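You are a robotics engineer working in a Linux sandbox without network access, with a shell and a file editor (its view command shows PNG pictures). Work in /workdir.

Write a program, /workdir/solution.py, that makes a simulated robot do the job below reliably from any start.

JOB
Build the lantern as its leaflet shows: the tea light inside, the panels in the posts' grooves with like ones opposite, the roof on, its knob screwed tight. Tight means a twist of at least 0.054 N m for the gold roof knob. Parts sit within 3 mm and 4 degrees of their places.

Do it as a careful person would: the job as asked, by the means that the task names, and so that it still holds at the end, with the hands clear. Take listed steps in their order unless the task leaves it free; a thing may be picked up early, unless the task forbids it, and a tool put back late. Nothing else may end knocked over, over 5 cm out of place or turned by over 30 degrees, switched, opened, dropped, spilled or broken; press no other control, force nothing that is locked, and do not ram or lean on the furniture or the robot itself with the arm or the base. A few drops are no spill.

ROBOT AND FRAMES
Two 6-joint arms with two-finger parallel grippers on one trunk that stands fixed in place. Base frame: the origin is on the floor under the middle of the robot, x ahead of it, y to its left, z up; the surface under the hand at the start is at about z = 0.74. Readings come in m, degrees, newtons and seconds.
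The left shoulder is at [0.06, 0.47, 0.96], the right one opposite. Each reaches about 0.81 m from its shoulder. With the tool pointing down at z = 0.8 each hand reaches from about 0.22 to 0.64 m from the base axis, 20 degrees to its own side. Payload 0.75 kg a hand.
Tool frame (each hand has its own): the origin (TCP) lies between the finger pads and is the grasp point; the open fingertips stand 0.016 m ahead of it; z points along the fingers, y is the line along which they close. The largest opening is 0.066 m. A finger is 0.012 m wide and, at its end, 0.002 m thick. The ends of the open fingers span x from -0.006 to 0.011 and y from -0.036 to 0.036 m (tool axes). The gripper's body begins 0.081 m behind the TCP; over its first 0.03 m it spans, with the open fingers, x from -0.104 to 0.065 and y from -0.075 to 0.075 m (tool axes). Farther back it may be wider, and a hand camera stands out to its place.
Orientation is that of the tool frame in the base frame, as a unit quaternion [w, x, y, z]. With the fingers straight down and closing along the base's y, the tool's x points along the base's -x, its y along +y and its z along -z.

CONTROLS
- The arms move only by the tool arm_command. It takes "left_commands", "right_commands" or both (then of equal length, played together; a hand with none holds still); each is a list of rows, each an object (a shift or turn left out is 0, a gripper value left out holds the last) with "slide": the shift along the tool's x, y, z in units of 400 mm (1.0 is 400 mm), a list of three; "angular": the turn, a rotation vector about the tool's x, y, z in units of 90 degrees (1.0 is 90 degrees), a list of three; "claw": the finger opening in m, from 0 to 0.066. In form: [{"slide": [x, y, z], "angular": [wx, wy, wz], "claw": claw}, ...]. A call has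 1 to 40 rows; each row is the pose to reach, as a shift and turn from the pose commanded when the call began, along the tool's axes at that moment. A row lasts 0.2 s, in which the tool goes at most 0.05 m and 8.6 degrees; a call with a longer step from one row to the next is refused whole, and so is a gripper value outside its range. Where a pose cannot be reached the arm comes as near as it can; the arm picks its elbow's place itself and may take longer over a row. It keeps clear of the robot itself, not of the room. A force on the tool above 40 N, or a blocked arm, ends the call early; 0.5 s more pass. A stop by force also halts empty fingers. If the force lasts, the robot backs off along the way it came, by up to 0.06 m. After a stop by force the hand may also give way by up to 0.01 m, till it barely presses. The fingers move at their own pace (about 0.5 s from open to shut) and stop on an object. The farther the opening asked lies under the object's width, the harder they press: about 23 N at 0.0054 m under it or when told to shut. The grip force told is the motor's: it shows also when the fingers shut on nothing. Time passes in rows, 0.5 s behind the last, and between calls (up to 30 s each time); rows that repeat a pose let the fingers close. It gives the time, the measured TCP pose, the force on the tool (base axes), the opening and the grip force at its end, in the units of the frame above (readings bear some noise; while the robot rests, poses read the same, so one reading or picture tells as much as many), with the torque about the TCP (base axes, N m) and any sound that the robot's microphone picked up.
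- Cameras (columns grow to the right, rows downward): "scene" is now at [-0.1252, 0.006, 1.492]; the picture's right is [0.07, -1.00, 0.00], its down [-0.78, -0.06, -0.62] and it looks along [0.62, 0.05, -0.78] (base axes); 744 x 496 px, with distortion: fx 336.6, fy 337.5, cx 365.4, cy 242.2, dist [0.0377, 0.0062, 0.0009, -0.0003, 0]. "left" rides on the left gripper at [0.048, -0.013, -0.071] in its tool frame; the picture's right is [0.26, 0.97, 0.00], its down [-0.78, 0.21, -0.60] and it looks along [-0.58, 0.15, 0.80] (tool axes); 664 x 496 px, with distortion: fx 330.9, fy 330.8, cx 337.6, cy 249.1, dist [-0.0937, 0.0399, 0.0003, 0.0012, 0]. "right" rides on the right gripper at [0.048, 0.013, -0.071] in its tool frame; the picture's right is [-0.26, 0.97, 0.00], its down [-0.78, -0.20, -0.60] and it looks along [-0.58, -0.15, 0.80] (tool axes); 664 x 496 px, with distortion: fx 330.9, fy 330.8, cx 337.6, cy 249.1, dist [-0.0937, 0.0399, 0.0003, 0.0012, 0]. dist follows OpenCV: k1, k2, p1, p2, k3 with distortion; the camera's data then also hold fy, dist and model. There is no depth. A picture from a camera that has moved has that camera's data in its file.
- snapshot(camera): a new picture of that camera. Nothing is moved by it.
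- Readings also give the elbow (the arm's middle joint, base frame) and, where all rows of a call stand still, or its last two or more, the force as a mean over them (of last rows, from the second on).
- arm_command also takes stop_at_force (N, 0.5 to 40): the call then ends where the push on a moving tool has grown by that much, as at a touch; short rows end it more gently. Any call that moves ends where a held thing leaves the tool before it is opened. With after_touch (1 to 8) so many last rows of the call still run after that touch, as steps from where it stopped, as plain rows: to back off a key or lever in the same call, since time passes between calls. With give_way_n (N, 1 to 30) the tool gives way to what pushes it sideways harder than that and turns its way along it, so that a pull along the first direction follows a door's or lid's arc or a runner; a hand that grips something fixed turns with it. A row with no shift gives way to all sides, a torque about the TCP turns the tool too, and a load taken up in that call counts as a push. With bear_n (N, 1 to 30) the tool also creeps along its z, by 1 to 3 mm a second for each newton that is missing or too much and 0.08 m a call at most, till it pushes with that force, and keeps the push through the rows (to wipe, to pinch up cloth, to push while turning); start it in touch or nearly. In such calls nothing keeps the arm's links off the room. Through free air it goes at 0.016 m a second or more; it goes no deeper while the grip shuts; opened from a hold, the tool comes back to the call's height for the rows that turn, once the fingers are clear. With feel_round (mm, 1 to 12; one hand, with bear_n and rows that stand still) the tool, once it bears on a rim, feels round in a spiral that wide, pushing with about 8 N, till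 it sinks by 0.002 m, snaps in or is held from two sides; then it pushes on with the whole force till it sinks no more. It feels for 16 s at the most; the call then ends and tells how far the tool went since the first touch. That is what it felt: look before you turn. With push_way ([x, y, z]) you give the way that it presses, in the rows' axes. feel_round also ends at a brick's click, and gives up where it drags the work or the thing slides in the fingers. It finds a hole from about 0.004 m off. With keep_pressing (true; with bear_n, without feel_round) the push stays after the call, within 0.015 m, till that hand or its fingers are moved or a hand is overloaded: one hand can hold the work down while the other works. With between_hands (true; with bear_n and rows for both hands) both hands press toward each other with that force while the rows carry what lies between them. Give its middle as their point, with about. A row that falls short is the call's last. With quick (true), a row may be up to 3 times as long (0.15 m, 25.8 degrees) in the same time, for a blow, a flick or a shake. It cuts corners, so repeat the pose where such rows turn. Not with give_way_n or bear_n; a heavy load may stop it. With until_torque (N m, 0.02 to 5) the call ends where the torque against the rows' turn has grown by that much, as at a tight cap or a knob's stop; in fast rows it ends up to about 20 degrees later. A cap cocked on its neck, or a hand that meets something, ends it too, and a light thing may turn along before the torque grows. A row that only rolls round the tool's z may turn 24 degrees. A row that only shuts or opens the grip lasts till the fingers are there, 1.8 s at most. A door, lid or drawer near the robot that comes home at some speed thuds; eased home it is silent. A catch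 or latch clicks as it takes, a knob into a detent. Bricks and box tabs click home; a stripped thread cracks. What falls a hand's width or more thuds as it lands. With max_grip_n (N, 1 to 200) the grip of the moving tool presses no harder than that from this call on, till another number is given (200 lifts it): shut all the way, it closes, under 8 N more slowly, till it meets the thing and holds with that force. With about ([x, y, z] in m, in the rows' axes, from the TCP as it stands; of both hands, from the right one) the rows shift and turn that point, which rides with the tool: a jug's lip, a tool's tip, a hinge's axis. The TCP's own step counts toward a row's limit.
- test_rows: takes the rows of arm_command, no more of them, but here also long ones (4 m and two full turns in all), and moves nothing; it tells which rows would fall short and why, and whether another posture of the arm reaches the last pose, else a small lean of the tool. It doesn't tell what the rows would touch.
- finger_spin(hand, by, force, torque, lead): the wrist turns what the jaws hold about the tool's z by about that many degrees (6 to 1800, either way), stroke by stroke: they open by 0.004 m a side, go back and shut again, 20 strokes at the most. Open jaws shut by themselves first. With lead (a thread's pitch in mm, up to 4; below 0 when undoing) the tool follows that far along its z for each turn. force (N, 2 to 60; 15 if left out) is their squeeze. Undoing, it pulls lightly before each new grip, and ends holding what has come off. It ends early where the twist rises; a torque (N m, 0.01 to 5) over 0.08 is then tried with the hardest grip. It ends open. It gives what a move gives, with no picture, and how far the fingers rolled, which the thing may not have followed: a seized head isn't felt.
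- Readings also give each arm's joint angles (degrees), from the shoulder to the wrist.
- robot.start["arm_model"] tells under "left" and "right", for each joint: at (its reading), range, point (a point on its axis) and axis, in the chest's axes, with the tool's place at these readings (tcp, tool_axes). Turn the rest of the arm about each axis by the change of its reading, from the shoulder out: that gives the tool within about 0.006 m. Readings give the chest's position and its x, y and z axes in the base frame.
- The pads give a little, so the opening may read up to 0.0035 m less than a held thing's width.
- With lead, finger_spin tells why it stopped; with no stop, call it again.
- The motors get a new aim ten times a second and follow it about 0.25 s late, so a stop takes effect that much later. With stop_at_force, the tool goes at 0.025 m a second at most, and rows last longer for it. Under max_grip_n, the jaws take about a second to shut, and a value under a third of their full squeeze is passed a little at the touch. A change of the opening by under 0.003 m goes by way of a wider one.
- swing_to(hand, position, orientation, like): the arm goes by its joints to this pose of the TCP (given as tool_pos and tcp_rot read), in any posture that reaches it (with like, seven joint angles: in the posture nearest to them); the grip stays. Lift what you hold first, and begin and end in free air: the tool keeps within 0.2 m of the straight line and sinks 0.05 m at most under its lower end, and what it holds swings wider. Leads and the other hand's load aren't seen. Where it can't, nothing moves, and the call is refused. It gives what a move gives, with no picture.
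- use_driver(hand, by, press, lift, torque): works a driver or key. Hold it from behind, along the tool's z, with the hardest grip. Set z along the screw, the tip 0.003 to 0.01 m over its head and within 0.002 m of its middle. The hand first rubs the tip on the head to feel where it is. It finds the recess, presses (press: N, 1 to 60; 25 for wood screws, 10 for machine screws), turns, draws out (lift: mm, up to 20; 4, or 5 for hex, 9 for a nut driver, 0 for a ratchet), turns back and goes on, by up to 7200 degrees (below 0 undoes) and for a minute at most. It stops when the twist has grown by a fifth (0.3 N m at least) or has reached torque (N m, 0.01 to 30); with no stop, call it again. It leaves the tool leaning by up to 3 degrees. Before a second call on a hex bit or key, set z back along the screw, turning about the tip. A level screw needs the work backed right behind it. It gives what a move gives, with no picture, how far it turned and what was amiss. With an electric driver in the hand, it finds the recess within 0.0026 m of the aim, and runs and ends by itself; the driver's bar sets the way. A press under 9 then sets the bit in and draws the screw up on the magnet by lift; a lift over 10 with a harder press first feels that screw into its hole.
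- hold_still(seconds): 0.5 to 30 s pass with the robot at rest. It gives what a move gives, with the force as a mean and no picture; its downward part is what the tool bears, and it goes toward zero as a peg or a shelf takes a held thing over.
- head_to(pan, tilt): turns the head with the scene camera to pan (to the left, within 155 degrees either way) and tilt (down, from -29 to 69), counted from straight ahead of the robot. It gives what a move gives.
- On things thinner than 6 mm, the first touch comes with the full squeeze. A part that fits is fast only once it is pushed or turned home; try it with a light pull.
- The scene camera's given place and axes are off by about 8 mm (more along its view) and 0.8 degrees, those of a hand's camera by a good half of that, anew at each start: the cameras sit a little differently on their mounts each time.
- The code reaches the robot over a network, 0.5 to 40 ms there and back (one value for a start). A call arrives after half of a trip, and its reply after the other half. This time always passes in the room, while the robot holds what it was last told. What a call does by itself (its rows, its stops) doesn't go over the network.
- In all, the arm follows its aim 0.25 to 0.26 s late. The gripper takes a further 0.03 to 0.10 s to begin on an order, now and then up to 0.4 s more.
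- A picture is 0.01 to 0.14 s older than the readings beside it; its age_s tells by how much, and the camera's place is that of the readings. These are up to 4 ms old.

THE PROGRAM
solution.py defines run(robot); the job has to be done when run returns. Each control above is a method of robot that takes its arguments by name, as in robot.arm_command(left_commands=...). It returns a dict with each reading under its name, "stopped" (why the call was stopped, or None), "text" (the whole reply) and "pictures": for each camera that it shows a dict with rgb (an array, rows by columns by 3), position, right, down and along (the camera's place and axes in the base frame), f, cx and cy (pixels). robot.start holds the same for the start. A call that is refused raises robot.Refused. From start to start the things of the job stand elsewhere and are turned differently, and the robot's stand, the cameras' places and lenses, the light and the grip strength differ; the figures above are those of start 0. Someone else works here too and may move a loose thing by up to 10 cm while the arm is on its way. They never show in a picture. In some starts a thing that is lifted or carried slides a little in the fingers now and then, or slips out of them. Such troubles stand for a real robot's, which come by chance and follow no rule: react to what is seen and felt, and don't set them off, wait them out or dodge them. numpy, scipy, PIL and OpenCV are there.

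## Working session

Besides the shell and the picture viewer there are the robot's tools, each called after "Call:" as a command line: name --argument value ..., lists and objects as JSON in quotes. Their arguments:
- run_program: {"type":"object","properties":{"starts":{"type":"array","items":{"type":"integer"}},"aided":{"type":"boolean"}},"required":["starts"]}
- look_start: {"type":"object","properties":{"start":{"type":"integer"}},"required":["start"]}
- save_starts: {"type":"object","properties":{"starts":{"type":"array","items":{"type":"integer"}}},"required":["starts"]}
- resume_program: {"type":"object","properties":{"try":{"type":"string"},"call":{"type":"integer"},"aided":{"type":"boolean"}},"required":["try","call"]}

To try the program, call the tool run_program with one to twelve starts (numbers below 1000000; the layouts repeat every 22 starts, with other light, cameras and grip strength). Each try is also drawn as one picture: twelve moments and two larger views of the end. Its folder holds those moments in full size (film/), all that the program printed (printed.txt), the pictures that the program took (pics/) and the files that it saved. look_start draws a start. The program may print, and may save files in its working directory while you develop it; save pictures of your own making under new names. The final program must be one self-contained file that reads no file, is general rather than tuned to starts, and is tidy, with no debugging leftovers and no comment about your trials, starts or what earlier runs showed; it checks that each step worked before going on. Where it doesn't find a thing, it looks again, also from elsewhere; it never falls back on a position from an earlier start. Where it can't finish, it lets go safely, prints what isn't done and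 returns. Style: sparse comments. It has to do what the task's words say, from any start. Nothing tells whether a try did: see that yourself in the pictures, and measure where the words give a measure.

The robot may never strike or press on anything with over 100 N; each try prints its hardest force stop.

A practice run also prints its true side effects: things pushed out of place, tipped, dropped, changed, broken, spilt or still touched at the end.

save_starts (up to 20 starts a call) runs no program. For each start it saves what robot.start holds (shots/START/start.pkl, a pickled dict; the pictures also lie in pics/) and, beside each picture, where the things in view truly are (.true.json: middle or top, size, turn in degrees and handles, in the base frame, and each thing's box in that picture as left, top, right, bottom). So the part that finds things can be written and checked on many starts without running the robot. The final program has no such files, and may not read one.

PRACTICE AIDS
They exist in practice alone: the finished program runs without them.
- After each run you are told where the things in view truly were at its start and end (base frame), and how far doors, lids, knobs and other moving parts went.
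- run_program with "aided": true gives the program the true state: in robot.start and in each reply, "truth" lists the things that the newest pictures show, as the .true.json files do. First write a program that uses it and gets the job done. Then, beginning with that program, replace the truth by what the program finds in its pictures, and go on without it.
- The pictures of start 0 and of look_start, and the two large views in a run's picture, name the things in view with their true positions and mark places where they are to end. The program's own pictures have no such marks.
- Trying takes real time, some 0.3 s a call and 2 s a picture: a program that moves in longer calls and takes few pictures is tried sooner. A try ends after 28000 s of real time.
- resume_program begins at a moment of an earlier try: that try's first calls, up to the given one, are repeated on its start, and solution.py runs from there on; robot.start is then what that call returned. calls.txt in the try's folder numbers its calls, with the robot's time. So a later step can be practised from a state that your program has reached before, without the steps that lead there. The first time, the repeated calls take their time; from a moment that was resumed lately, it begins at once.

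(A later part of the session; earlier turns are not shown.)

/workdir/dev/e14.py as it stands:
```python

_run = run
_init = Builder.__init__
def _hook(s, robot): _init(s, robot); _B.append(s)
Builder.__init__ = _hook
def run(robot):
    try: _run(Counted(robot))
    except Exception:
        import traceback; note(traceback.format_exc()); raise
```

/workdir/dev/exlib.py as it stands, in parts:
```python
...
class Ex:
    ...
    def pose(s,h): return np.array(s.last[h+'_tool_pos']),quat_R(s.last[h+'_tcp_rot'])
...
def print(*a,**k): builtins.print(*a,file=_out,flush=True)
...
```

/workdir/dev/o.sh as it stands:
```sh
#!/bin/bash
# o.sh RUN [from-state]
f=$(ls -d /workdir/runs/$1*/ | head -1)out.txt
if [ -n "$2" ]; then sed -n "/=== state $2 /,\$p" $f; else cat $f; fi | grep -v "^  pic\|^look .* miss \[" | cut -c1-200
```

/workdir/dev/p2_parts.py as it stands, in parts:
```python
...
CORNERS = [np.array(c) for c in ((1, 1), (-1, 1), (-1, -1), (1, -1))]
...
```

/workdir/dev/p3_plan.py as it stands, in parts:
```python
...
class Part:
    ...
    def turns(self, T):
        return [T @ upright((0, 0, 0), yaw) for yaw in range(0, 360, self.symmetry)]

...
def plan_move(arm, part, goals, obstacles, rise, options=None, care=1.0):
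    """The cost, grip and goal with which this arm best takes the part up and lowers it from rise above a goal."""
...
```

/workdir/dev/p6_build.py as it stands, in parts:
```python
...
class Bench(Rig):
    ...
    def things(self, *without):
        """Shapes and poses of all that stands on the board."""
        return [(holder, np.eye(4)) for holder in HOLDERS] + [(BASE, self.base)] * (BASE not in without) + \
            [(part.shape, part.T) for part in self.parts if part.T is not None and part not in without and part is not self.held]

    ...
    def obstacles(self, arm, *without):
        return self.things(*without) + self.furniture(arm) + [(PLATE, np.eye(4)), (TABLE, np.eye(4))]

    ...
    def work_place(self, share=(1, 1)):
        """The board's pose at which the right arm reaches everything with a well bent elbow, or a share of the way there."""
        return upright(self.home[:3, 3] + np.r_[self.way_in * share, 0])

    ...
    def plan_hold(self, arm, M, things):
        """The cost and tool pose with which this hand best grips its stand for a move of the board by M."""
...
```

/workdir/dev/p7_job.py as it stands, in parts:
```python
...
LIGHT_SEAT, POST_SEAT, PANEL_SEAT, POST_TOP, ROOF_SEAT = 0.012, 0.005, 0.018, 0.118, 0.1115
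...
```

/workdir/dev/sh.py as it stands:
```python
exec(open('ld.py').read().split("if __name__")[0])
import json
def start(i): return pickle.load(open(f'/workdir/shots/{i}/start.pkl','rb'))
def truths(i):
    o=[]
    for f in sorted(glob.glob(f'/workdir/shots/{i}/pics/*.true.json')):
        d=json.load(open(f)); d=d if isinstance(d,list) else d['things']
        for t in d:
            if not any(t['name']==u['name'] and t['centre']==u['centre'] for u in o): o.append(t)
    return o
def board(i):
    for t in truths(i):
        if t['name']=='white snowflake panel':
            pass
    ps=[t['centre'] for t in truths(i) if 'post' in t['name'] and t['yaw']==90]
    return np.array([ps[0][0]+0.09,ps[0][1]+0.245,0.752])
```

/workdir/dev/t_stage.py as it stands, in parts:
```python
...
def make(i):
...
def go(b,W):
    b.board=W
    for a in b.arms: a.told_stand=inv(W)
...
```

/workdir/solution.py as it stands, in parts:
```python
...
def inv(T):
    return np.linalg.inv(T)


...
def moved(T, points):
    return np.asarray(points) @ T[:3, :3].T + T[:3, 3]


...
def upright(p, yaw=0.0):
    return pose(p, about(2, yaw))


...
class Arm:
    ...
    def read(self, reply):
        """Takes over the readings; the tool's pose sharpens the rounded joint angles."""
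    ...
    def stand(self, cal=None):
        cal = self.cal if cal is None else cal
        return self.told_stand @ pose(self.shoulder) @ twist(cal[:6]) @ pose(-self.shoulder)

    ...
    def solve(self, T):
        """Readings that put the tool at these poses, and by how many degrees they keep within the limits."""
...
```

```bash
cd /workdir/dev; cat > /tmp/a.py <<'E'
import os; os.chdir('/workdir/dev')
exec(open('t_stage.py').read().split("if __name__")[0])
for i in (4,8):
  for X,Y in itertools.product((0.07,0.08),(-0.215,-0.2,-0.185,-0.17,-0.155,-0.14)):
    b=make(i); b.light.T=None; b.way_in=np.maximum(moved(b.right.stand(),b.right.shoulder)[:2]-[-0.33,Y],[-X,-0.4])
    M=inv(b.board)@b.work_place(); hs=[b.plan_hold(a,M,b.things()) for a in b.arms]
    qs=[None if h[1] is None else a.solve(M@h[1])[0][1:3].round() for a,h in zip(b.arms,hs)]
    go(b,b.work_place())
    for k,p in enumerate(b.posts): p.T=b.base@upright(np.r_[0.042*CORNERS[k],POST_SEAT],90*k)
    for k,p in enumerate(b.panels[:3]): p.T=b.base@upright((0,0,0),(0,180,270)[k])@pose((0.042,0,PANEL_SEAT))
    part=b.panels[3]; goals=[b.base@T for T in part.turns(upright((0,0,0),90)@pose((0.042,0,PANEL_SEAT)))]
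    c,g,_=plan_move(b.right,part,goals,b.obstacles(b.right,part),0.128)
    print(i,X,Y,'panel %.1f'%c,None if g is None else b.right.solve(part.T@g)[0][1:3].round(),'holds',np.array([h[0] for h in hs]),qs[0])
E
python3 /tmp/a.py; ./o.sh 037_start54 roof10 | grep "stroke\|spun\|pulled\|TROUBLE\|TRUE\|HEAR" | head -40 | cut -c1-190
```

```text
4 0.07 -0.215 panel inf None holds [1.99 0.79] [62. 49.]
4 0.07 -0.2 panel 9.7 [67. 28.] holds [2.02 0.8 ] [65. 44.]
4 0.07 -0.185 panel 6.0 [62. 37.] holds [2.07 0.8 ] [68. 38.]
4 0.07 -0.17 panel 4.6 [59. 43.] holds [ inf 0.81] None
4 0.07 -0.155 panel 3.4 [58. 43.] holds [ inf 0.81] None
4 0.07 -0.14 panel 3.0 [56. 48.] holds [ inf 0.82] None
4 0.08 -0.215 panel inf None holds [1.97 0.79] [60. 54.]
4 0.08 -0.2 panel 6.1 [63. 36.] holds [1.99 0.79] [62. 49.]
4 0.08 -0.185 panel 4.6 [59. 43.] holds [2.02 0.8 ] [65. 44.]
4 0.08 -0.17 panel 3.4 [59. 42.] holds [2.07 0.8 ] [68. 37.]
4 0.08 -0.155 panel 2.9 [56. 48.] holds [inf 0.8] None
4 0.08 -0.14 panel 2.8 [56. 44.] holds [ inf 0.81] None
8 0.07 -0.215 panel 3.1 [58. 44.] holds [1.84 0.67] [53. 69.]
8 0.07 -0.2 panel 2.8 [54. 50.] holds [1.84 0.67] [54. 65.]
8 0.07 -0.185 panel 2.5 [55. 46.] holds [1.85 0.68] [56. 61.]
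8 0.07 -0.17 panel 2.4 [52. 52.] holds [1.86 0.68] [58. 57.]
8 0.07 -0.155 panel 2.3 [50. 57.] holds [1.87 0.68] [61. 52.]
8 0.07 -0.14 panel 2.2 [47. 61.] holds [1.91 0.68] [64. 46.]
8 0.08 -0.215 panel 2.8 [55. 49.] holds [1.84 0.67] [51. 72.]
8 0.08 -0.2 panel 2.7 [56. 44.] holds [1.84 0.67] [53. 68.]
8 0.08 -0.185 panel 2.4 [53. 51.] holds [1.85 0.67] [55. 65.]
8 0.08 -0.17 panel 2.3 [50. 56.] holds [1.85 0.68] [57. 60.]
8 0.08 -0.155 panel 2.2 [48. 60.] holds [1.86 0.68] [59. 56.]
8 0.08 -0.14 panel 2.2 [45. 65.] holds [1.88 0.68] [62. 50.]
    TRUE knob(-4 0 z195 y165 t2) 
    TRUE knob(-2 -1 z173 y166 t2) 
    TRUE roof(-2 0 z113 y-180 t0) knob(-3 0 z170 y-74 t0) 
  pulled [-0.74 -0.53 59.67] 56.298 [ 1. -0. -4.]
    TRUE post(42 41 z4 y0 t1) roof(-1 0 z110 y-180 t1) knob(-2 0 z167 y-74 t1) 
stroke 56.132 [-0.47  0.32  5.45] [ 0.    0.02 -0.02]
  HEAR 664.3 None ['fingers rolled: 660.0', 'strokes: 9']
  spun [ 2.32 -3.43  4.77] 146.473 37.8
    TRUE post(-43 42 z3 y89 t1) post(40 -43 z4 y-90 t1) panel(41 -1 z18 y-91 t1) panel(-2 -42 z17 y0 t1) panel(-43 1 z17 y-91 t1) panel(-1 42 z17 y-180 t1) roof(-3 0 z110 y-180 t1) knob(-3 0
stroke 54.254 [ 1.22 -3.21  2.53] [-0.06  0.07  0.02]
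  HEAR 751.8 None ['fingers rolled: 720.0', 'strokes: 5']
  spun [1.03 0.82 2.86] 57.105 65.7
    TRUE post(-42 42 z3 y89 t1) post(42 41 z4 y-1 t1) panel(41 -2 z18 y-91 t1) panel(-1 41 z17 y-181 t1) roof(-3 -1 z110 y-181 t1) knob(-3 -1 z163 y4 t1) 
stroke 52.182 [ 0.56 -0.06  0.63] [-0.03  0.03 -0.01]
  HEAR 822.1 None ['fingers rolled: 608.0', 'strokes: 9']
  spun [ 1.61 -1.64  5.68] 147.116 37.6
    TRUE post(-42 43 z3 y89 t1) post(43 42 z4 y0 t1) panel(41 -1 z18 y-90 t0) panel(-1 -42 z17 y0 t1) panel(1 42 z17 y-180 t1) knob(-2 1 z161 y165 t1) 
stroke 50.67 [ 2.14 -1.37  4.05] [ 0.02  0.1  -0.01]
  HEAR 853.5 the grip shut on nothing ['fingers rolled: 219.0', 'strokes: 2', 'stopped: the grip shut on nothing']
  spun [-0.52 -0.07  2.61] 89.706 0.2
    TRUE light(2 5 z23 y36 t13) post(-32 -26 z32 y177 t19) post(-33 56 z16 y90 t17) post(50 -30 z23 y-90 t17) post(50 53 z7 y-3 t17) panel(51 13 z22 y-89 t16) panel(11 -26 z39 y-4 t18) panel
stroke 50.67 [-0.79  2.18  1.6 ] [ 0.01  0.06 -0.01]
  HEAR 868.5 the jaws are shut, and hold nothing ['fingers rolled: 0.0', 'strokes: 0', 'stopped: the jaws are shut, and hold nothing']
  spun [-0.69  1.3  -1.42] -120.363 0.2
    TRUE light(1 0 z14 y39 t4) post(-39 -42 z11 y180 t4) post(-37 42 z11 y90 t5) post(48 -43 z5 y-90 t6) post(48 43 z5 y0 t6) panel(48 -0 z19 y-90 t6) panel(3 -43 z19 y-1 t4) panel(-38 -0 z2
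stroke 50.67 [-0.9   2.22 -1.27] [ 0.07 -0.04  0.  ]
  HEAR 878.1 the jaws are shut, and hold nothing ['fingers rolled: 0.0', 'strokes: 0', 'stopped: the jaws are shut, and hold nothing']
  spun [ 0.63  0.5  -0.69] -119.956 0.0
stroke 50.67 [ 0.23  0.73 -0.66] [0.05 0.06 0.01]
  HEAR 885.6 the jaws are shut, and hold nothing ['fingers rolled: 0.0', 'strokes: 0', 'stopped: the jaws are shut, and hold nothing']
  spun [-0.07  0.9  -1.38] -120.045 0.0
stroke 50.67 [-0.25  1.16 -1.68] [0.07 0.01 0.  ]
  HEAR 898.8 the jaws are shut, and hold nothing ['fingers rolled: 0.0', 'strokes: 0', 'stopped: the jaws are shut, and hold nothing']
  spun [-0.44  0.38 -0.91] -120.172 0.2
stroke 50.67 [-0.74  0.67 -1.11] [ 0.03  0.01 -0.02]
  HEAR 908.1 the jaws are shut, and hold nothing ['fingers rolled: 0.0', 'strokes: 0', 'stopped: the jaws are shut, and hold nothing']
  spun [0.45 0.49 0.93] -120.156 0.0
stroke 50.67 [0.3  0.73 0.84] [0.07 0.02 0.01]
  HEAR 919.4 the jaws are shut, and hold nothing ['fingers rolled: 0.0', 'strokes: 0', 'stopped: the jaws are shut, and hold nothing']
  spun [ 0.32  0.51 -0.09] -120.17 0.1
```

```bash
cd /workdir/dev; ls; wc -l p*.py dbg.py e14.py; cat mk.sh
```

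```text
a1.py
a2.py
a3.py
a4.py
cal.pkl
dbg.py
dims.py
e1.py
e10.py
e11.py
e12.py
e13.py
e14.py
e2.py
e3.py
e4.py
e5.py
e6.py
e7.py
e8.py
e9.py
ev.py
ex.py
exlib.py
fake.py
grid0.png
grid1.png
k0.py
ld.py
m1.py
mk.sh
mont.py
o.sh
old_p6.txt
p1_core.py
p2_parts.py
p3_plan.py
p4_rig.py
p5_find.py
p6_build.py
p7_job.py
pl.py
rs.sh
sh.py
st.py
t.py
t_board.py
t_cast.py
t_find.py
t_plan.py
t_stage.py
und.py
v0.py
v1.py
v2.py
x1.py
  462 p1_core.py
  241 p2_parts.py
  218 p3_plan.py
  108 p4_rig.py
  118 p5_find.py
  450 p6_build.py
  235 p7_job.py
   16 pl.py
   66 dbg.py
    9 e14.py
 1923 total
#!/bin/bash
cd /workdir/dev; cat p[0-9]*.py dbg.py "$@" > ../solution.py
```

```bash
cd /workdir/dev; cat p6_build.py
```

```text
# ---------------------------------------------------------------- the work place

# where the right shoulder is to stand to the board for the work, and how far the board may be slid for that
SHOULDER_PLACE, LONGEST_SLIDE = np.array([-0.33, -0.215]), np.array([0.125, 0.34])
BOARD_DRAG, HOLD_OPENING = 11.0, 0.032
STANDING_POST, STANDING_PANEL = play((1, 1, 2), (0.6, 0.6, 0)), play((0.5, 2, 1), (0.7, 2.5, 0))
ANYHOW = play((3, 3, 4), (3, 3, 5))
# points of the board to look at, and the compass direction to look along
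VIEWS = {"left": (((0.04, 0.03), -30), ((0.0, 0.06), -110), ((0.12, 0.24), 100), ((-0.08, 0.25), 170)),
         "right": (((0.04, -0.03), 30), ((0.0, -0.06), 110), ((0.12, -0.22), -100), ((-0.08, -0.22), 170), ((-0.09, -0.2), -20))}


class Bench(Rig):
    """Knows what stands where, and moves the arms and the board among it."""

    def __init__(self, robot):
        super().__init__(robot)
        self.light, self.posts, self.panels, self.roof, self.knob = kit()
        self.parts = [self.light, *self.posts, *self.panels, self.roof, self.knob]
        self.loose = [self.roof, self.light, self.knob]
        self.base, self.arm = pose(NEST), self.right
        self.board = self.home = self.way_in = self.held = self.hold = None

    def things(self, *without):
        """Shapes and poses of all that stands on the board."""
        return [(holder, np.eye(4)) for holder in HOLDERS] + [(BASE, self.base)] * (BASE not in without) + \
            [(part.shape, part.T) for part in self.parts if part.T is not None and part not in without and part is not self.held]

    def furniture(self, arm):
        return [(ROBOT_STAND, arm.stand()), (SURROUNDINGS, arm.told_stand @ self.home)]

    def obstacles(self, arm, *without):
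        return self.things(*without) + self.furniture(arm) + [(PLATE, np.eye(4)), (TABLE, np.eye(4))]

    def other(self, arm):
        return self.left if arm is self.right else self.right

    def travel(self, arm, q, claw=None):
        load = None if self.held is None else moved(self.hold, self.held.outline)
        obstacles = self.obstacles(arm) + bulk(self.other(arm))
        self.follow(arm, plan_path(arm, q, max(arm.width, claw or 0), obstacles, load), claw)

    def park(self, *arms):
        for arm in arms:
            q = arm.solve(arm.stand() @ pose([0.29, -0.56 * arm.sign, 1.03], hand_axes(0)))[0]
            if np.abs(q - arm.q).max() > 5:
                self.travel(arm, q)

    def use(self, arm):
        """Takes the other arm out of this one's way."""
        self.park(self.other(arm))
        self.arm = arm
        return arm

    def view(self, arm, point, side, *wanted):
        self.use(arm)
        self.travel(arm, plan_view(arm, np.asarray(point), (0.27, 0.32), self.obstacles(arm), self.things(*wanted), side), 0.066)
        return self.look(arm)

    def overview(self):
        """A scene picture in the board's frame, and the board's pose in the robot's."""
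        for pan in (0, -20, 20, 0):
            reply = self.robot.snapshot(camera="scene")
            pic = Picture(reply["pictures"]["scene"])
            board = locate_board(pic)
            keep(pic, None, reply)
            if board is not None:
                return pic, board
            self.robot.head_to(pan=pan, tilt=50)
        raise Trouble("the project board is not in view")

    # ---- finding the kit

    def survey(self):
        board = locate_board(Picture(self.robot.start["pictures"]["scene"]))
        self.anchor_board(self.overview()[1] if board is None else board)
        self.park(*sorted(self.arms, key=lambda arm: -abs(arm.tool()[1, 3])))
        pic, board = self.overview()
        self.anchor_board(board)
        pics = [pic] + [self.view(arm, (*xy, 0), side) for arm in self.arms for xy, side in VIEWS[arm.name]]
        if sum(pic.placed for pic in pics[1:]) < 3:
            raise Trouble("the hands do not see the board")
        self.way_in = np.maximum(moved(self.right.stand(), self.right.shoulder)[:2] - SHOULDER_PLACE, -LONGEST_SLIDE)
        for post in self.posts:
            self.identify(post, [(POST, T) for T in post.lookalikes(post.T)], STANDING_POST, pics)
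        for panel in self.panels:
            self.identify(panel, [(shape, panel.T) for shape in PANELS.values()], STANDING_PANEL, pics)
        for part in self.loose:
            self.settle(part, search(part, pics, self.things(part)))
        for part in self.loose:
            if part.T is None:
                self.find(part)

    def anchor_board(self, board):
        self.board = self.home = board
        for arm in self.arms:
            arm.told_stand = inv(board)

    def identify(self, part, kinds, spread, pics):
        """Tells which of these shapes and poses the part in a holder has."""
        things = self.things(part)
        for side in (0, 120, -120, None):
            views = best_pictures(part.shape, part.T, pics, things, 4)
            fits = [Fit(shape, T, spread, views, things) for shape, T in kinds]
            second, best = sorted(fits, key=evidence)[-2:]
            part.shape = kinds[fits.index(best)][0]
            note("kinds", np.array([evidence(fit) for fit in fits]))
            if best.support > 0.4 and (evidence(best) > evidence(second) + 20 or side is None):
                return self.settle(part, best)
            if side is not None:
                pics.append(self.view(self.left if part.T[1, 3] > 0 else self.right, moved(part.T, part.shape.middle), side, part))
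        self.settle(part, None)

    def settle(self, part, fit):
        part.T, part.play = (fit.T, fit.given) if fit else (None, None)
        note("found", part.name, fit and show(fit.T), fit and fit.support)
        return fit is not None

    def find(self, part):
        """Looks for a part where it was last, where it was to go and where it came from, then all over the board."""
        things, pics, seen = self.things(part), [], []
        guesses = [T for T in (part.T, part.goal, part.origin) if T is not None]
        for guess in guesses:
            point = moved(guess, part.shape.middle)
            if all(np.linalg.norm((point - other)[:2]) > 0.05 for other in seen):
                arm = self.left if moved(self.board, point)[1] > 0.05 else self.right
                pics += [self.view(arm, point, side, part) for side in (70, -70)]
                seen.append(point)
            fits = [Fit(part.shape, T, ANYHOW, best_pictures(part.shape, T, pics, things, 2), things) for T in guesses]
            for fit in fits:
                note("local fit", show(fit.T), fit.support, fit.seen)
            fit = max(fits, key=merit)
            fit = search(part, pics, things, max(merit(fit) - 0.1, 0.6)) or fit
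            if merit(fit) > 0.6:
                return self.settle(part, fit)
        self.park(self.arm, self.other(self.arm))
        pics.append(self.overview()[0])
        for arm in (self.right, self.left):
            pics += [self.view(arm, (*xy, 0), side) for xy, side in VIEWS[arm.name]]
            if self.settle(part, search(part, pics, things, 0.55 if arm is self.right else 0.4)):
                return
        raise Trouble("the " + part.name + " is nowhere to be seen")

    # ---- sliding the board

    def work_place(self, share=(1, 1)):
        """The board's pose at which the right arm reaches everything with a well bent elbow, or a share of the way there."""
        return upright(self.home[:3, 3] + np.r_[self.way_in * share, 0])

    def arms_at(self, board):
        """The arms as they would stand to the board in this pose."""
        arms = [copy.copy(arm) for arm in self.arms]
        for arm in arms:
            arm.told_stand = inv(board)
        return arms

    def hinders_slide(self, part):
        """Whether a loose part would not ride along on the board, or is in the way of a hand."""
        if tilt_of(part.T) > 3 or (np.abs(part.T[:2, 3]) > BOARD[:2] / 2 - 0.008).any() \
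                or ROBOT_STAND.distance(np.eye(4), moved(self.work_place() @ part.T, part.outline)).min() < 0.008:
            return True
        M, fixed = inv(self.board) @ self.work_place(), self.things(*self.loose)
        return any(self.plan_hold(arm, M, fixed + [(part.shape, part.T)])[0] > self.plan_hold(arm, M, fixed)[0] + 1.5
                   for arm in self.arms)

    def fetchable(self, part, goals):
        """Whether the right arm can take a part to one of these goals once the board is at the work place."""
        arm = self.arms_at(self.work_place())[1]
        return plan_move(arm, part, goals, self.obstacles(arm, part), 0.03)[0] < 4.5

    def slide_board(self, target):
        """Grips the two outer panel stands and slides the board to this pose in the robot's frame."""
        for _ in range(4):
            M = inv(self.board) @ target
            if np.linalg.norm(M[:2, 3]) < 0.02 and abs(yaw_of(M)) < 4:
                return
            holds = {arm: self.plan_hold(arm, M, self.things())[1] for arm in (self.arm, self.other(self.arm))}
            if any(T is None for T in holds.values()):
                raise Trouble("there is no room to take hold of the board")
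            for arm, T in holds.items():
                self.travel(arm, arm.solve(shifted(T, 0.05 * UP))[0], HOLD_OPENING)
                self.look(arm)
            try:
                for arm, T in holds.items():
                    self.glide(arm, shifted(T, 0.008 * UP))
                    self.glide(arm, T, 0.004)
                    note("at hold", gap(T, arm.tool()) * U6)
                self.drag_board(M)
            except Trouble as trouble:
                print("Sliding the board:", trouble)
            self.command({arm: np.linspace(arm.aim, arm.relax(), 4) for arm in self.arms})
            self.command({arm: [arm.aim] for arm in self.arms}, HOLD_OPENING)
            for arm in self.arms:
                self.lift(arm, 0.14, 0.02)
            board = self.overview()[1]
            for arm in self.arms:
                arm.rebase(inv(self.board) @ board)
            self.board = board
        raise Trouble("the board does not slide")

    def plan_hold(self, arm, M, things):
        """The cost and tool pose with which this hand best grips its stand for a move of the board by M."""
        x, y, _ = max(STAND_SEATS, key=lambda seat: -arm.sign * seat[1])
        things, furniture = things[len(HOLDERS):], self.furniture(arm)
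        best, least = None, np.inf
        for lean, out in itertools.product(range(0, 45, 5), np.arange(-0.02, 0.0251, 0.0025)):
            T = pose((x, y - arm.sign * out, 0.004 + lean * 1e-4), hand_axes(90 * arm.sign, lean)) @ pose((-PAD[0], 0, -0.016))
            q, room = arm.solve(np.vstack([raised(T, (0, 0.015, 0.03, 0.06)), [M @ T]]))
            free = min(clearance(arm, q[:4], HOLD_OPENING, things).min(), clearance(arm, q, HOLD_OPENING, furniture).min() + 0.002)
            cost = tightness(free, 0.02) + 0.2 * strain(q, room).mean() + 5 * abs(out)
            if room.min() > 0 and cost < least:
                best, least = T, cost
        return least, best

    def drag_board(self, M):
        """Moves the board slowly, so that nothing rattles; the trailing hand pushes and neither pulls off its stand."""
        way = gap(np.eye(4), M)
        steps = math.ceil(max(np.linalg.norm(way[3:]), 0.3 * abs(way[2])) / 0.004)
        x, y, _ = unit(way[3:]) * BOARD_DRAG
        self.command({arm: [arm.aim] for arm in self.arms}, 0)
        paths = {arm: arm.solve(np.array([twist(way * k / steps) for k in range(steps + 1)]) @ arm.tool())[0] for arm in self.arms}
        for rows in [[0] * 4] + [range(k, min(k + 12, steps) + 1) for k in range(0, steps, 12)]:
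            if not all(0.015 < arm.width < 0.024 for arm in self.arms):
                raise Trouble("a hand has lost its stand")
            self.command({arm: arm.aims_for(path[rows][1:], path[rows][0], (x / 2, arm.sign * (2 + max(arm.sign * y, 0)), 2))
                          for arm, path in paths.items()})
            note("  push", *[x for arm, path in paths.items() for x in (gap(arm.tool(path[rows][-1]), arm.tool())[3:] * 1e3, arm.force.round(), arm.width * 1e3)])


# ---------------------------------------------------------------- taking and placing

class Handler(Bench):
    """Takes parts up, carries them and puts them down with the arm in use."""

    def pick(self, part, goals, rise, options=None, care=1.0, slack=0.0012):
        """Takes the part in a grip that suits one of the goals, which becomes the part's goal."""
        arm, confirmed = self.arm, False
        for _ in range(5):
            cost, grip, part.goal = plan_move(arm, part, goals, self.obstacles(arm, part), rise, options, care)
            if grip is None:
                raise OutOfReach("the " + part.name + " is out of reach")
            note("plan", arm.name, part.name, cost, show(part.T), "->", show(part.goal), "lean", -math.degrees(math.asin(grip[2, 0])), "q", arm.solve(part.goal @ grip)[0].round(), moved(grip, PAD) * 1e3)
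            planned = part.T
            self.travel(self.use(arm), arm.solve(shifted(planned @ grip, 0.04 * UP))[0], part.opening)
            pics = [self.look(arm)]
            fits = [Fit(part.shape, T, part.play, pics, self.things(part)) for T in part.lookalikes(planned)]
            fit = max(fits, key=lambda fit: evidence(fit) + 4 * (fit is fits[0]))
            note("close fit", show(fit.T), fit.support, fit.seen)
            if merit(fit) > 0.45:
                part.T = fit.T
            elif not confirmed:
                self.find(part)
                confirmed = np.linalg.norm(part.T[:3, 3] - planned[:3, 3]) < 0.004
                continue
            if np.linalg.norm(gap(planned, part.T) * ([0.06] * 3 + [1] * 3)) < 0.006 \
                    and arm.solve(raised(part.T @ grip, (0, 0.015, 0.03)))[1].min() > -1:
                break
        else:
            raise Trouble("the " + part.name + " does not stay in place")
        T = part.T @ grip
        self.glide(arm, shifted(T, 0.015 * UP))
        self.hover(arm, T, PAD * UP, LEVEL / slack, 4)
        self.grip(arm, 0)
        note("width", arm.width * 1e3, gap(T, arm.tool()) * U6)
        if not part.fills(arm.width):
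            raise Trouble("the " + part.name + " was not gripped")
        self.held, self.hold = part, pose(moved(inv(arm.tool()), T[:3, 3]) * [1, 0, 1]) @ inv(grip)
        part.origin = part.T
        self.lift(arm, 0.03, 0.008)
        self.track()

    def let_go(self, opening):
        arm = self.arm
        if arm.push.any():
            self.follow(arm, [arm.q], free=False)
        if self.held:
            self.held.T, self.held = self.carried(), None
        self.grip(arm, opening)
        self.lift(arm, 0.045)

    def carried(self):
        return self.arm.tool() @ self.hold

    def over(self, T, height):
        """The tool pose that has the held part this far above T."""
        return shifted(T, height * UP) @ inv(self.hold)

    def carry(self, T, height, step=0.007):
        """Moves the held part straight to this height above T, and tells how far off it stays."""
        self.glide(self.arm, self.over(T, height), step, free=False)
        note("  carry", height * 1e3, gap(shifted(T, height * UP), self.carried()) * U6, self.arm.force.round(), round(self.arm.width * 1e3, 1))
        return self.carried()[:3, 3] - T[:3, 3] - height * UP

    def track(self):
        """Looks how the held part sits in the fingers."""
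        pic, part = self.look(self.arm), self.held
        R, p = self.hold[:3, :3], self.hold[:3, 3]
        to_part = np.block([[R.T, np.zeros((3, 3))], [-R.T @ np.cross(np.eye(3), p), R.T]])
        best = None
        for k in (1, 3.5, 7):
            fit = Fit(part.shape, self.carried(), to_part @ play((1.2, 2.5 * k, 1.2), (1.5 * k, 0.6, 1.5 * k), PAD), [pic], self.things())
            if best is None or fit.score > 1.03 * best.score and fit.support > best.support:
                best, used = fit, k
            elif best.support > 0.62:
                break
        note("held fit", used, gap(self.hold, inv(self.arm.tool()) @ best.T) * U6, best.support, best.seen)
        if merit(best) < 0.35 or not part.fills(self.arm.width):
            raise Trouble("the " + part.name + " is not seen in the fingers")
        self.hold = inv(self.arm.tool()) @ best.T
        return pic

    def refit(self, shape, T, spread, pic, *without):
        """Where a thing that should be near T shows in the picture."""
        fit = Fit(shape, T, spread, [pic], self.things(*without) + ([(self.held.shape, self.carried())] if self.held else []))
        note("refit", gap(T, fit.T) * U6, fit.support, fit.seen)
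        return fit.T if merit(fit) > 0.45 else T

    def insert(self, T, mouth, locate, tolerance):
        """Lowers the held part to its seat, near T, through an opening this far above; locate finds the seat in a picture."""
        self.travel(self.arm, self.arm.solve(self.over(T, mouth + 0.028))[0])
        for _ in range(6):
            T = locate(self.track())
            self.hover(self.arm, self.over(T, mouth + 0.003), self.hold[:3, 3], tolerance)
            T = locate(self.track())
            if np.linalg.norm(tolerance @ (self.carried() - T)[:3, 3]) > 1:
                self.hover(self.arm, self.over(T, mouth + 0.003), self.hold[:3, 3], tolerance)
            if self.enters(T, mouth, locate) and self.sinks(T, mouth):
                return T
            self.carry(T, mouth + 0.012, 0.008)
        raise Trouble("the " + self.held.name + " does not go in")

    def enters(self, T, mouth, locate):
        """Dips the held part into the opening and tells whether it met nothing."""
        arm, free = self.arm, self.arm.force[2]
        short = self.carry(T, mouth - 0.005, 0.003)[2]
        note("  probe", gap(shifted(T, (mouth - 0.005) * UP), self.carried()) * U6, free, arm.force.round())
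        if short > 0.002 and self.held in self.posts:
            self.wiggle(arm)
            short = self.carried()[2, 3] - T[2, 3] - mouth + 0.005
            note("  wiggled", gap(shifted(T, (mouth - 0.005) * UP), self.carried()) * U6, arm.force.round())
        if short > (0.0012 if arm.force[2] > free + 3.5 else 0.0028):
            return False
        if self.held not in self.panels:
            return True
        # a panel that catches turns in the fingers or tips a post before any force shows
        hold, seat = self.hold, locate(self.track())
        slip = np.linalg.norm(moved(hold, self.held.outline) - moved(self.hold, self.held.outline), axis=1).max()
        note("slip", slip * 1e3, gap(T, seat) * U6)
        return slip < 0.002 and np.linalg.norm(gap(T, seat)[3:]) < 0.0012

    def sinks(self, T, mouth):
        """Lowers the held part in stages and presses it home; False as soon as it meets anything on the way."""
        arm = self.arm
        for height in (0.08, 0.06, 0.04, 0.02, 0.01, 0.002):
            if height < mouth - 0.007:
                off = self.carry(T, height)
                if height > 0.002 and max(off[2], np.linalg.norm(off[:2])) > 0.004:
                    return False
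        for force in (3, 7):
            self.lift(arm, max(T[2, 3] - self.carried()[2, 3], -0.002), 0.001, free=False, push=-force * UP)
            note("  press", force, gap(T, self.carried()) * U6, arm.force.round())
            if self.carried()[2, 3] - T[2, 3] < 0.0015:
                return True
            self.track()
        return self.carried()[2, 3] - T[2, 3] < 0.003

    def set_down(self, T):
        part = self.held
        self.travel(self.arm, self.arm.solve(self.over(T, 0.03))[0])
        self.track()
        self.hover(self.arm, self.over(T, 0.018), self.hold[:3, 3], LEVEL / 0.001, 3)
        for height in (0.01, 0.004, -0.0005):
            if self.carry(T, height, 0.003)[2] > 0.004:
                break
        self.let_go(part.opening)

    def free_spots(self, part):
        """Places on the board with room for a loose part and the fingers, the handiest first."""
        xy = np.array(list(itertools.product(np.arange(-0.13, 0.14, 0.02), np.arange(-0.1, 0.3, 0.02))))
        points = part.outline + np.c_[xy, np.zeros(len(xy))][:, None]
        room = np.min([shape.distance(T, points).min(1) for shape, T in self.things(part)], 0)
        costs = np.linalg.norm(xy - part.spot, axis=1) + 4 * np.maximum(0.04 - room, 0)
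        costs[(room < 0.008) | (np.abs(points[..., :2]) > BOARD[:2] / 2 + 0.004).any((1, 2))
              | (np.linalg.norm(xy - part.T[:2, 3], axis=1) < 0.03)] = np.inf
        while costs.min() < np.inf:
            best = xy[costs.argmin()]
            yield np.r_[best, 0]
            costs[np.linalg.norm(xy - best, axis=1) < 0.035] = np.inf

    def plan_aside(self, part, arms, spots=6):
        """The cost, arm and goals with which a loose part is best stood on a free spot of the board."""
        for spot in itertools.islice(self.free_spots(part), spots):
            goals = part.turns(pose(spot))
            costs = [plan_move(arm, part, goals, self.obstacles(arm, part), 0.03, care=0.2)[0] for arm in arms]
            note("aside", part.name, spot * 1e3, np.array(costs))
            if min(costs) < np.inf:
                return min(costs), arms[int(np.argmin(costs))], goals
        return np.inf, None, None

    def set_aside(self, part):
        if not self.held:
            _, arm, goals = self.plan_aside(part, self.arms)
            if arm is None:
                raise OutOfReach("no arm reaches the " + part.name)
            self.use(arm)
            self.pick(part, goals, 0.03, care=0.2)
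        self.set_down(part.goal)
        spread = play((0, 0, 3 * (part is self.roof)), (3, 3, 0))
        self.settle(part, Fit(part.shape, part.goal, spread, [self.look(self.arm)], self.things(part)))

    def station_for(self, part):
        """A pose of the board in which an arm can move this part; the way there should not tip it over an edge."""
        brink = np.sign(part.T[:2, 3]) * (np.abs(part.T[:2, 3]) > BOARD[:2] / 2 - 0.008)
        best, least = None, np.inf
        for share in itertools.product((0, 1), (0, 0.25, 0.5, 0.75, 1)):
            board = self.work_place(share)
            way = (inv(self.board) @ board)[:2, 3]
            cost = 10 * np.linalg.norm(way) + 100 * abs(way @ brink)
            if np.linalg.norm(way) > 0.03 and cost < least:
                cost += self.plan_aside(part, self.arms_at(board), 2)[0]
                if cost < least:
                    best, least = board, cost
        if best is None:
            raise OutOfReach("no arm reaches the " + part.name)
        return best

    def bring_near(self, part):
        """Sets a part aside, if need be after sliding the board to where an arm reaches it."""
        for _ in range(2):
            with contextlib.suppress(OutOfReach):
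                return self.set_aside(part)
            self.slide_board(self.station_for(part))
            self.find(part)
        self.set_aside(part)

    def recover(self, part):
        """After a mishap: keeps the part if it is still held, else frees the hand and looks for it."""
        arm = self.arm
        if self.held:
            self.grip(arm, 0)
            if part.fills(arm.width):
                if self.carried()[2, 3] < POST_TOP + 0.02:
                    self.lift(arm, 0.015, 0.005, free=False)
                return
            part.T, self.held = self.carried(), None
            part.T[2, 3] = level_at(part.T[:2, 3])
        self.let_go(max(part.opening, arm.width))
        self.find(part)
```

```bash
cd /workdir/dev; cat p7_job.py
```

```text
# ---------------------------------------------------------------- the lantern

LIGHT_SEAT, POST_SEAT, PANEL_SEAT, POST_TOP, ROOF_SEAT = 0.012, 0.005, 0.018, 0.118, 0.1115
KNOB_SEAT, THREAD_START, STUD_TOP, KNOB_WAIST = 0.0505, 0.0574, 0.0585, 0.0165
WIND, PITCH, TWIST = 120.0, 1.0, 0.12
RESTING_ROOF = play((1, 1, 1), (0.8, 0.8, 1.2))


class Builder(Handler):
    def fit_part(self, part, goals, mouth, spread):
        """Fetches a part and seats it at one of the goals, which are given in the base's frame."""
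        if self.held is not part:
            self.use(self.right)
            self.pick(part, [self.base @ T for T in goals], mouth + 0.028)
        goal = min(goals, key=lambda T: np.abs(self.base @ T - part.goal).max())

        def on_base(pic):
            self.base = self.refit(BASE, self.base, play((0, 0, 0.3), (0.4, 0.4, 0)), pic, BASE)
            return self.base @ goal

        def in_grooves(pic):
            T, mouths = self.base @ goal, []
            for side in (-1, 1):
                post = min(self.posts, key=lambda p: np.linalg.norm(p.T[:3, 3] - moved(T, (0, 0.042 * side, 0))))
                seen = self.refit(POST, post.T, play((0.4, 0.4, 1), (0.4, 0.4, 0)), pic, post)
                mouths.append(min(moved(seen, [(-0.0065, 0, 0.113), (0, -0.0065, 0.113)]), key=lambda p: np.linalg.norm(p - T[:3, 3])))
            x, y, _ = mouths[1] - mouths[0]
            return upright(np.r_[np.mean(mouths, 0)[:2], T[2, 3]], math.degrees(math.atan2(-x, y)))

        T = self.base @ goal
        if part in self.panels:
            part.seat = self.insert(T, mouth, in_grooves, T[:3, :2].T / [[0.0006], [0.001]])
        else:
            part.seat = self.insert(T, mouth, on_base, LEVEL / 0.0006)
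        self.let_go(part.width + 0.012)
        fit = Fit(part.shape, part.seat, spread, [self.look(self.arm)], self.things(part))
        note("check", part.name, gap(part.seat, fit.T) * U6, fit.support, fit.seen)
        part.T, part.play = fit.T, spread
        if merit(fit) < 0.4 or not part.seated(fit.T):
            raise Trouble("the " + part.name + " is not in its place")

    def vacant(self, goals):
        taken = np.array([part.T[:2, 3] for part in self.parts if part.done] + [(1, 1)])
        return [T for T in goals if np.linalg.norm(taken - (self.base @ T)[:2, 3], axis=1).min() > 0.01]

    def put_light(self, light):
        self.fit_part(light, light.turns(pose(UP * LIGHT_SEAT)), BASE_TOP - LIGHT_SEAT, play((4, 4, 0), (1.5, 1.5, 2)))

    def put_post(self, post):
        goals = [upright(np.r_[0.042 * corner, POST_SEAT], 90 * k) for k, corner in enumerate(CORNERS)]
        self.fit_part(post, self.vacant(goals), BASE_TOP - POST_SEAT, play((1.5, 1.5, 2), (0.5, 0.5, 4)))

    def put_panel(self, panel):
        yaw = 0 if panel.shape is PANELS["white"] else 90
        goals = [upright((0, 0, 0), yaw + turn) @ pose((0.042, 0, PANEL_SEAT)) for turn in (0, 180)]
        self.fit_part(panel, [T for goal in self.vacant(goals) for T in panel.turns(goal)], POST_TOP - PANEL_SEAT,
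                      play((1, 1.5, 1), (1, 1, 4)))

    def put_roof(self, roof):
        self.fit_part(roof, roof.turns(pose(UP * ROOF_SEAT)), POST_TOP - ROOF_SEAT, play((2, 2, 2), (2, 2, 3)))

    # ---- the knob

    def put_knob(self, knob):
        if self.held or np.linalg.norm(knob.T[:3, 3] - moved(self.roof.T, THREAD_START * UP)) > 0.01:
            self.start_thread(knob)
        self.tighten(knob)

    def wound_back(self, point, target):
        """The upright tool pose, with the wrist wound back for a stroke, that has a point of the tool at the target."""
        arm, yaw = self.right, 0.0
        for _ in range(2):
            T = pose(target - hand_axes(yaw) @ point, hand_axes(yaw))
            yaw += wrap(arm.solve(T)[0][5] + WIND)
        return pose(target - hand_axes(yaw) @ point, hand_axes(yaw))

    def start_thread(self, knob):
        """Sets the knob on the stud and turns it until a light pull lifts the roof along."""
        arm, roof = self.right, self.roof
        if not self.held:
            self.use(arm)
            self.pick(knob, knob.turns(roof.T @ pose(STUD_TOP * UP)), 0.02, SCREWING_GRIPS, slack=0.0005)

        def above(height):
            return self.wound_back(self.hold[:3, 3], moved(roof.T, (STUD_TOP + height) * UP))

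        self.travel(arm, arm.solve(above(0.025))[0])
        for _ in range(8):
            for _ in range(2):
                roof.T = self.refit(ROOF, roof.T, RESTING_ROOF, self.track(), roof)
                if np.linalg.norm((above(0.006) - arm.tool())[:3, 3] / [0.0006, 0.0006, 0.002]) > 1:
                    self.hover(arm, above(0.006), self.hold[:3, 3], LEVEL / 0.0005)
            note("knob hold", self.hold[:3, 3] * 1e3, tilt_of(self.hold))
            self.glide(arm, above(-0.003), 0.003, free=False)
            note("  on stud", moved(inv(roof.T), self.carried()[:3, 3]) * 1e3, arm.force.round())
            self.roll(arm, WIND)
            note("  turned", moved(inv(roof.T), self.carried()[:3, 3]) * 1e3, arm.force.round(), arm.torque)
            self.lift(arm, 0.004, 0.002, free=False)
            pulled = self.refit(ROOF, shifted(roof.T, 0.002 * UP), play((1, 1, 1), (0.8, 0.8, 2.5)), self.track(), roof)
            height = moved(inv(pulled), self.carried()[:3, 3])[2]
            note("  pulled", moved(inv(roof.T), self.carried()[:3, 3]) * 1e3, height * 1e3, arm.force.round())
            if height < STUD_TOP - 0.0007:
                self.lift(arm, roof.T[2, 3] - pulled[2, 3] - 0.001, 0.002, free=False)
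                self.follow(arm, [arm.q], free=False)
                knob.T, self.held = roof.T @ pose(height * UP), None
                return
            self.lift(arm, 0.008, 0.004, free=False)
            self.roll(arm, -WIND)
        raise Trouble("the knob's thread does not take")

    def tighten(self, knob):
        """Spins the knob down, centring on it anew every two turns, until it lies on the roof and resists the twist."""
        arm, roof, pad, tight = self.right, self.roof, PAD * UP, False
        if np.linalg.norm(moved(arm.tool(), pad) - knob.T[:3, 3]) > 0.025:
            self.travel(self.use(arm), arm.solve(self.wound_back(pad, moved(knob.T, 0.05 * UP)))[0], knob.opening)
        for _ in range(10):
            self.grip(arm, knob.opening)
            self.roll(arm, -WIND)
            pic = self.look(arm)
            height = moved(inv(roof.T), knob.T[:3, 3])[2]
            roof.T = self.refit(ROOF, roof.T, RESTING_ROOF, pic, roof)
            knob.T = self.refit(KNOB, roof.T @ pose(height * UP), play((0, 0, 0), (0.5, 0.5, 2)), pic, knob)
            height, target = moved(inv(roof.T), knob.T[:3, 3])[2], moved(knob.T, KNOB_WAIST * UP)
            note("stroke", height * 1e3, (target - moved(arm.tool(), pad)) * 1e3, arm.torque)
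            if tight and height < KNOB_SEAT + 0.001:
                knob.seat = roof.T @ pose(KNOB_SEAT * UP)
                return self.lift(arm, 0.05)
            if np.linalg.norm((target - moved(arm.tool(), pad)) / [0.0008, 0.0008, 0.0025]) > 1:
                self.hover(arm, self.wound_back(pad, target), pad, LEVEL / 0.0006)
            self.follow(arm, [arm.q], free=False)
            self.take(self.robot.finger_spin(hand=arm.name, by=720, force=10, torque=TWIST, lead=PITCH))
            hear(self.reply)
            note("  spun", (target - moved(arm.tool(), pad)) * 1e3, arm.q[5], arm.width * 1e3)
            tight = "torque asked for" in self.reply["text"]
            self.anchor(arm)
        raise Trouble("the knob does not come down tight")

    # ---- the whole job

    def persist(self, part, step):
        """Tries a step again after each mishap; a loose part that is out of reach is first moved."""
        mishap = awkward = False
        for _ in range(8):
            try:
                if mishap:
                    self.recover(part)
                    mishap = False
                    if not self.held and part is not self.knob and part.seated(part.T):
                        return
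                if awkward:
                    self.bring_near(part)
                    self.slide_board(self.work_place())
                    awkward = False
                return step(part)
            except OutOfReach as trouble:
                note("TROUBLE", trouble)
                if awkward or part not in self.loose or step in (self.set_aside, self.bring_near):
                    raise
                awkward = True
            except self.mishaps as trouble:
                note("TROUBLE", trouble)
                print("Trying again:", trouble)
                mishap = True
        raise Trouble("the " + part.name + " could not be placed")

    def prepare(self):
        """Moves loose parts that lie awkwardly, and slides the board to the work place."""
        goals = self.light.turns(self.base @ pose(UP * LIGHT_SEAT))
        for step, part in itertools.product((self.set_aside, self.bring_near), self.loose):
            if self.hinders_slide(part) or part is self.light and not self.fetchable(part, goals):
                with contextlib.suppress(OutOfReach):
                    self.persist(part, step)
        self.slide_board(self.work_place())

    def steps(self):
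        panels = sorted(self.panels, key=lambda panel: panel.shape is PANELS["red"])
        return [(self.light, self.put_light), *((post, self.put_post) for post in self.posts),
                *((panel, self.put_panel) for panel in panels), (self.roof, self.put_roof), (self.knob, self.put_knob)]

    def place(self, part, step):
        self.persist(part, step)
        part.done = True
        if part in self.posts:
            part.T = upright(np.r_[part.T[:2, 3], POST_SEAT], yaw_of(part.T))

    def build(self):
        self.survey()
        mark(self, "survey")
        self.prepare()
        mark(self, "in")
        for part, step in self.steps():
            self.place(part, step)
            mark(self, part.name.split()[-1] + str(sum(p.done for p in self.parts)))
        if not self.roof.seated(self.roof.T):
            self.roof.done, self.knob.T = False, None
            self.place(self.roof, self.put_roof)
            self.knob.T = self.roof.T @ pose(KNOB_SEAT * UP)

    def put_back(self):
        if self.held:
            self.set_down(self.held.origin)

    def free_hand(self):
        self.let_go(self.arm.width + 0.016)

    def move_back(self):
        self.slide_board(shifted(self.home, [-0.008, -0.012, 0]))

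    def rest(self):
        self.park(self.arm, self.other(self.arm))

    def attempt(self, step):
        """Runs a step and tells whether it went through."""
        try:
            step()
            return True
        except self.mishaps as trouble:
            note("STOPPED", step.__name__, trouble)
            print("Gave up:", trouble)
            return False


def run(robot):
    builder = Builder(robot)
    if not builder.attempt(builder.build) and builder.way_in is not None:
        builder.attempt(builder.put_back)
        builder.attempt(builder.free_hand)
    undone = [part.name for part in builder.parts if not part.done]
    if builder.way_in is not None:
        undone += ["project board"] * (not builder.attempt(builder.move_back))
        builder.attempt(builder.rest)
    mark(builder, "back")
    print("Not in place: " + ", ".join(undone) if undone else "The lantern is built.")
```

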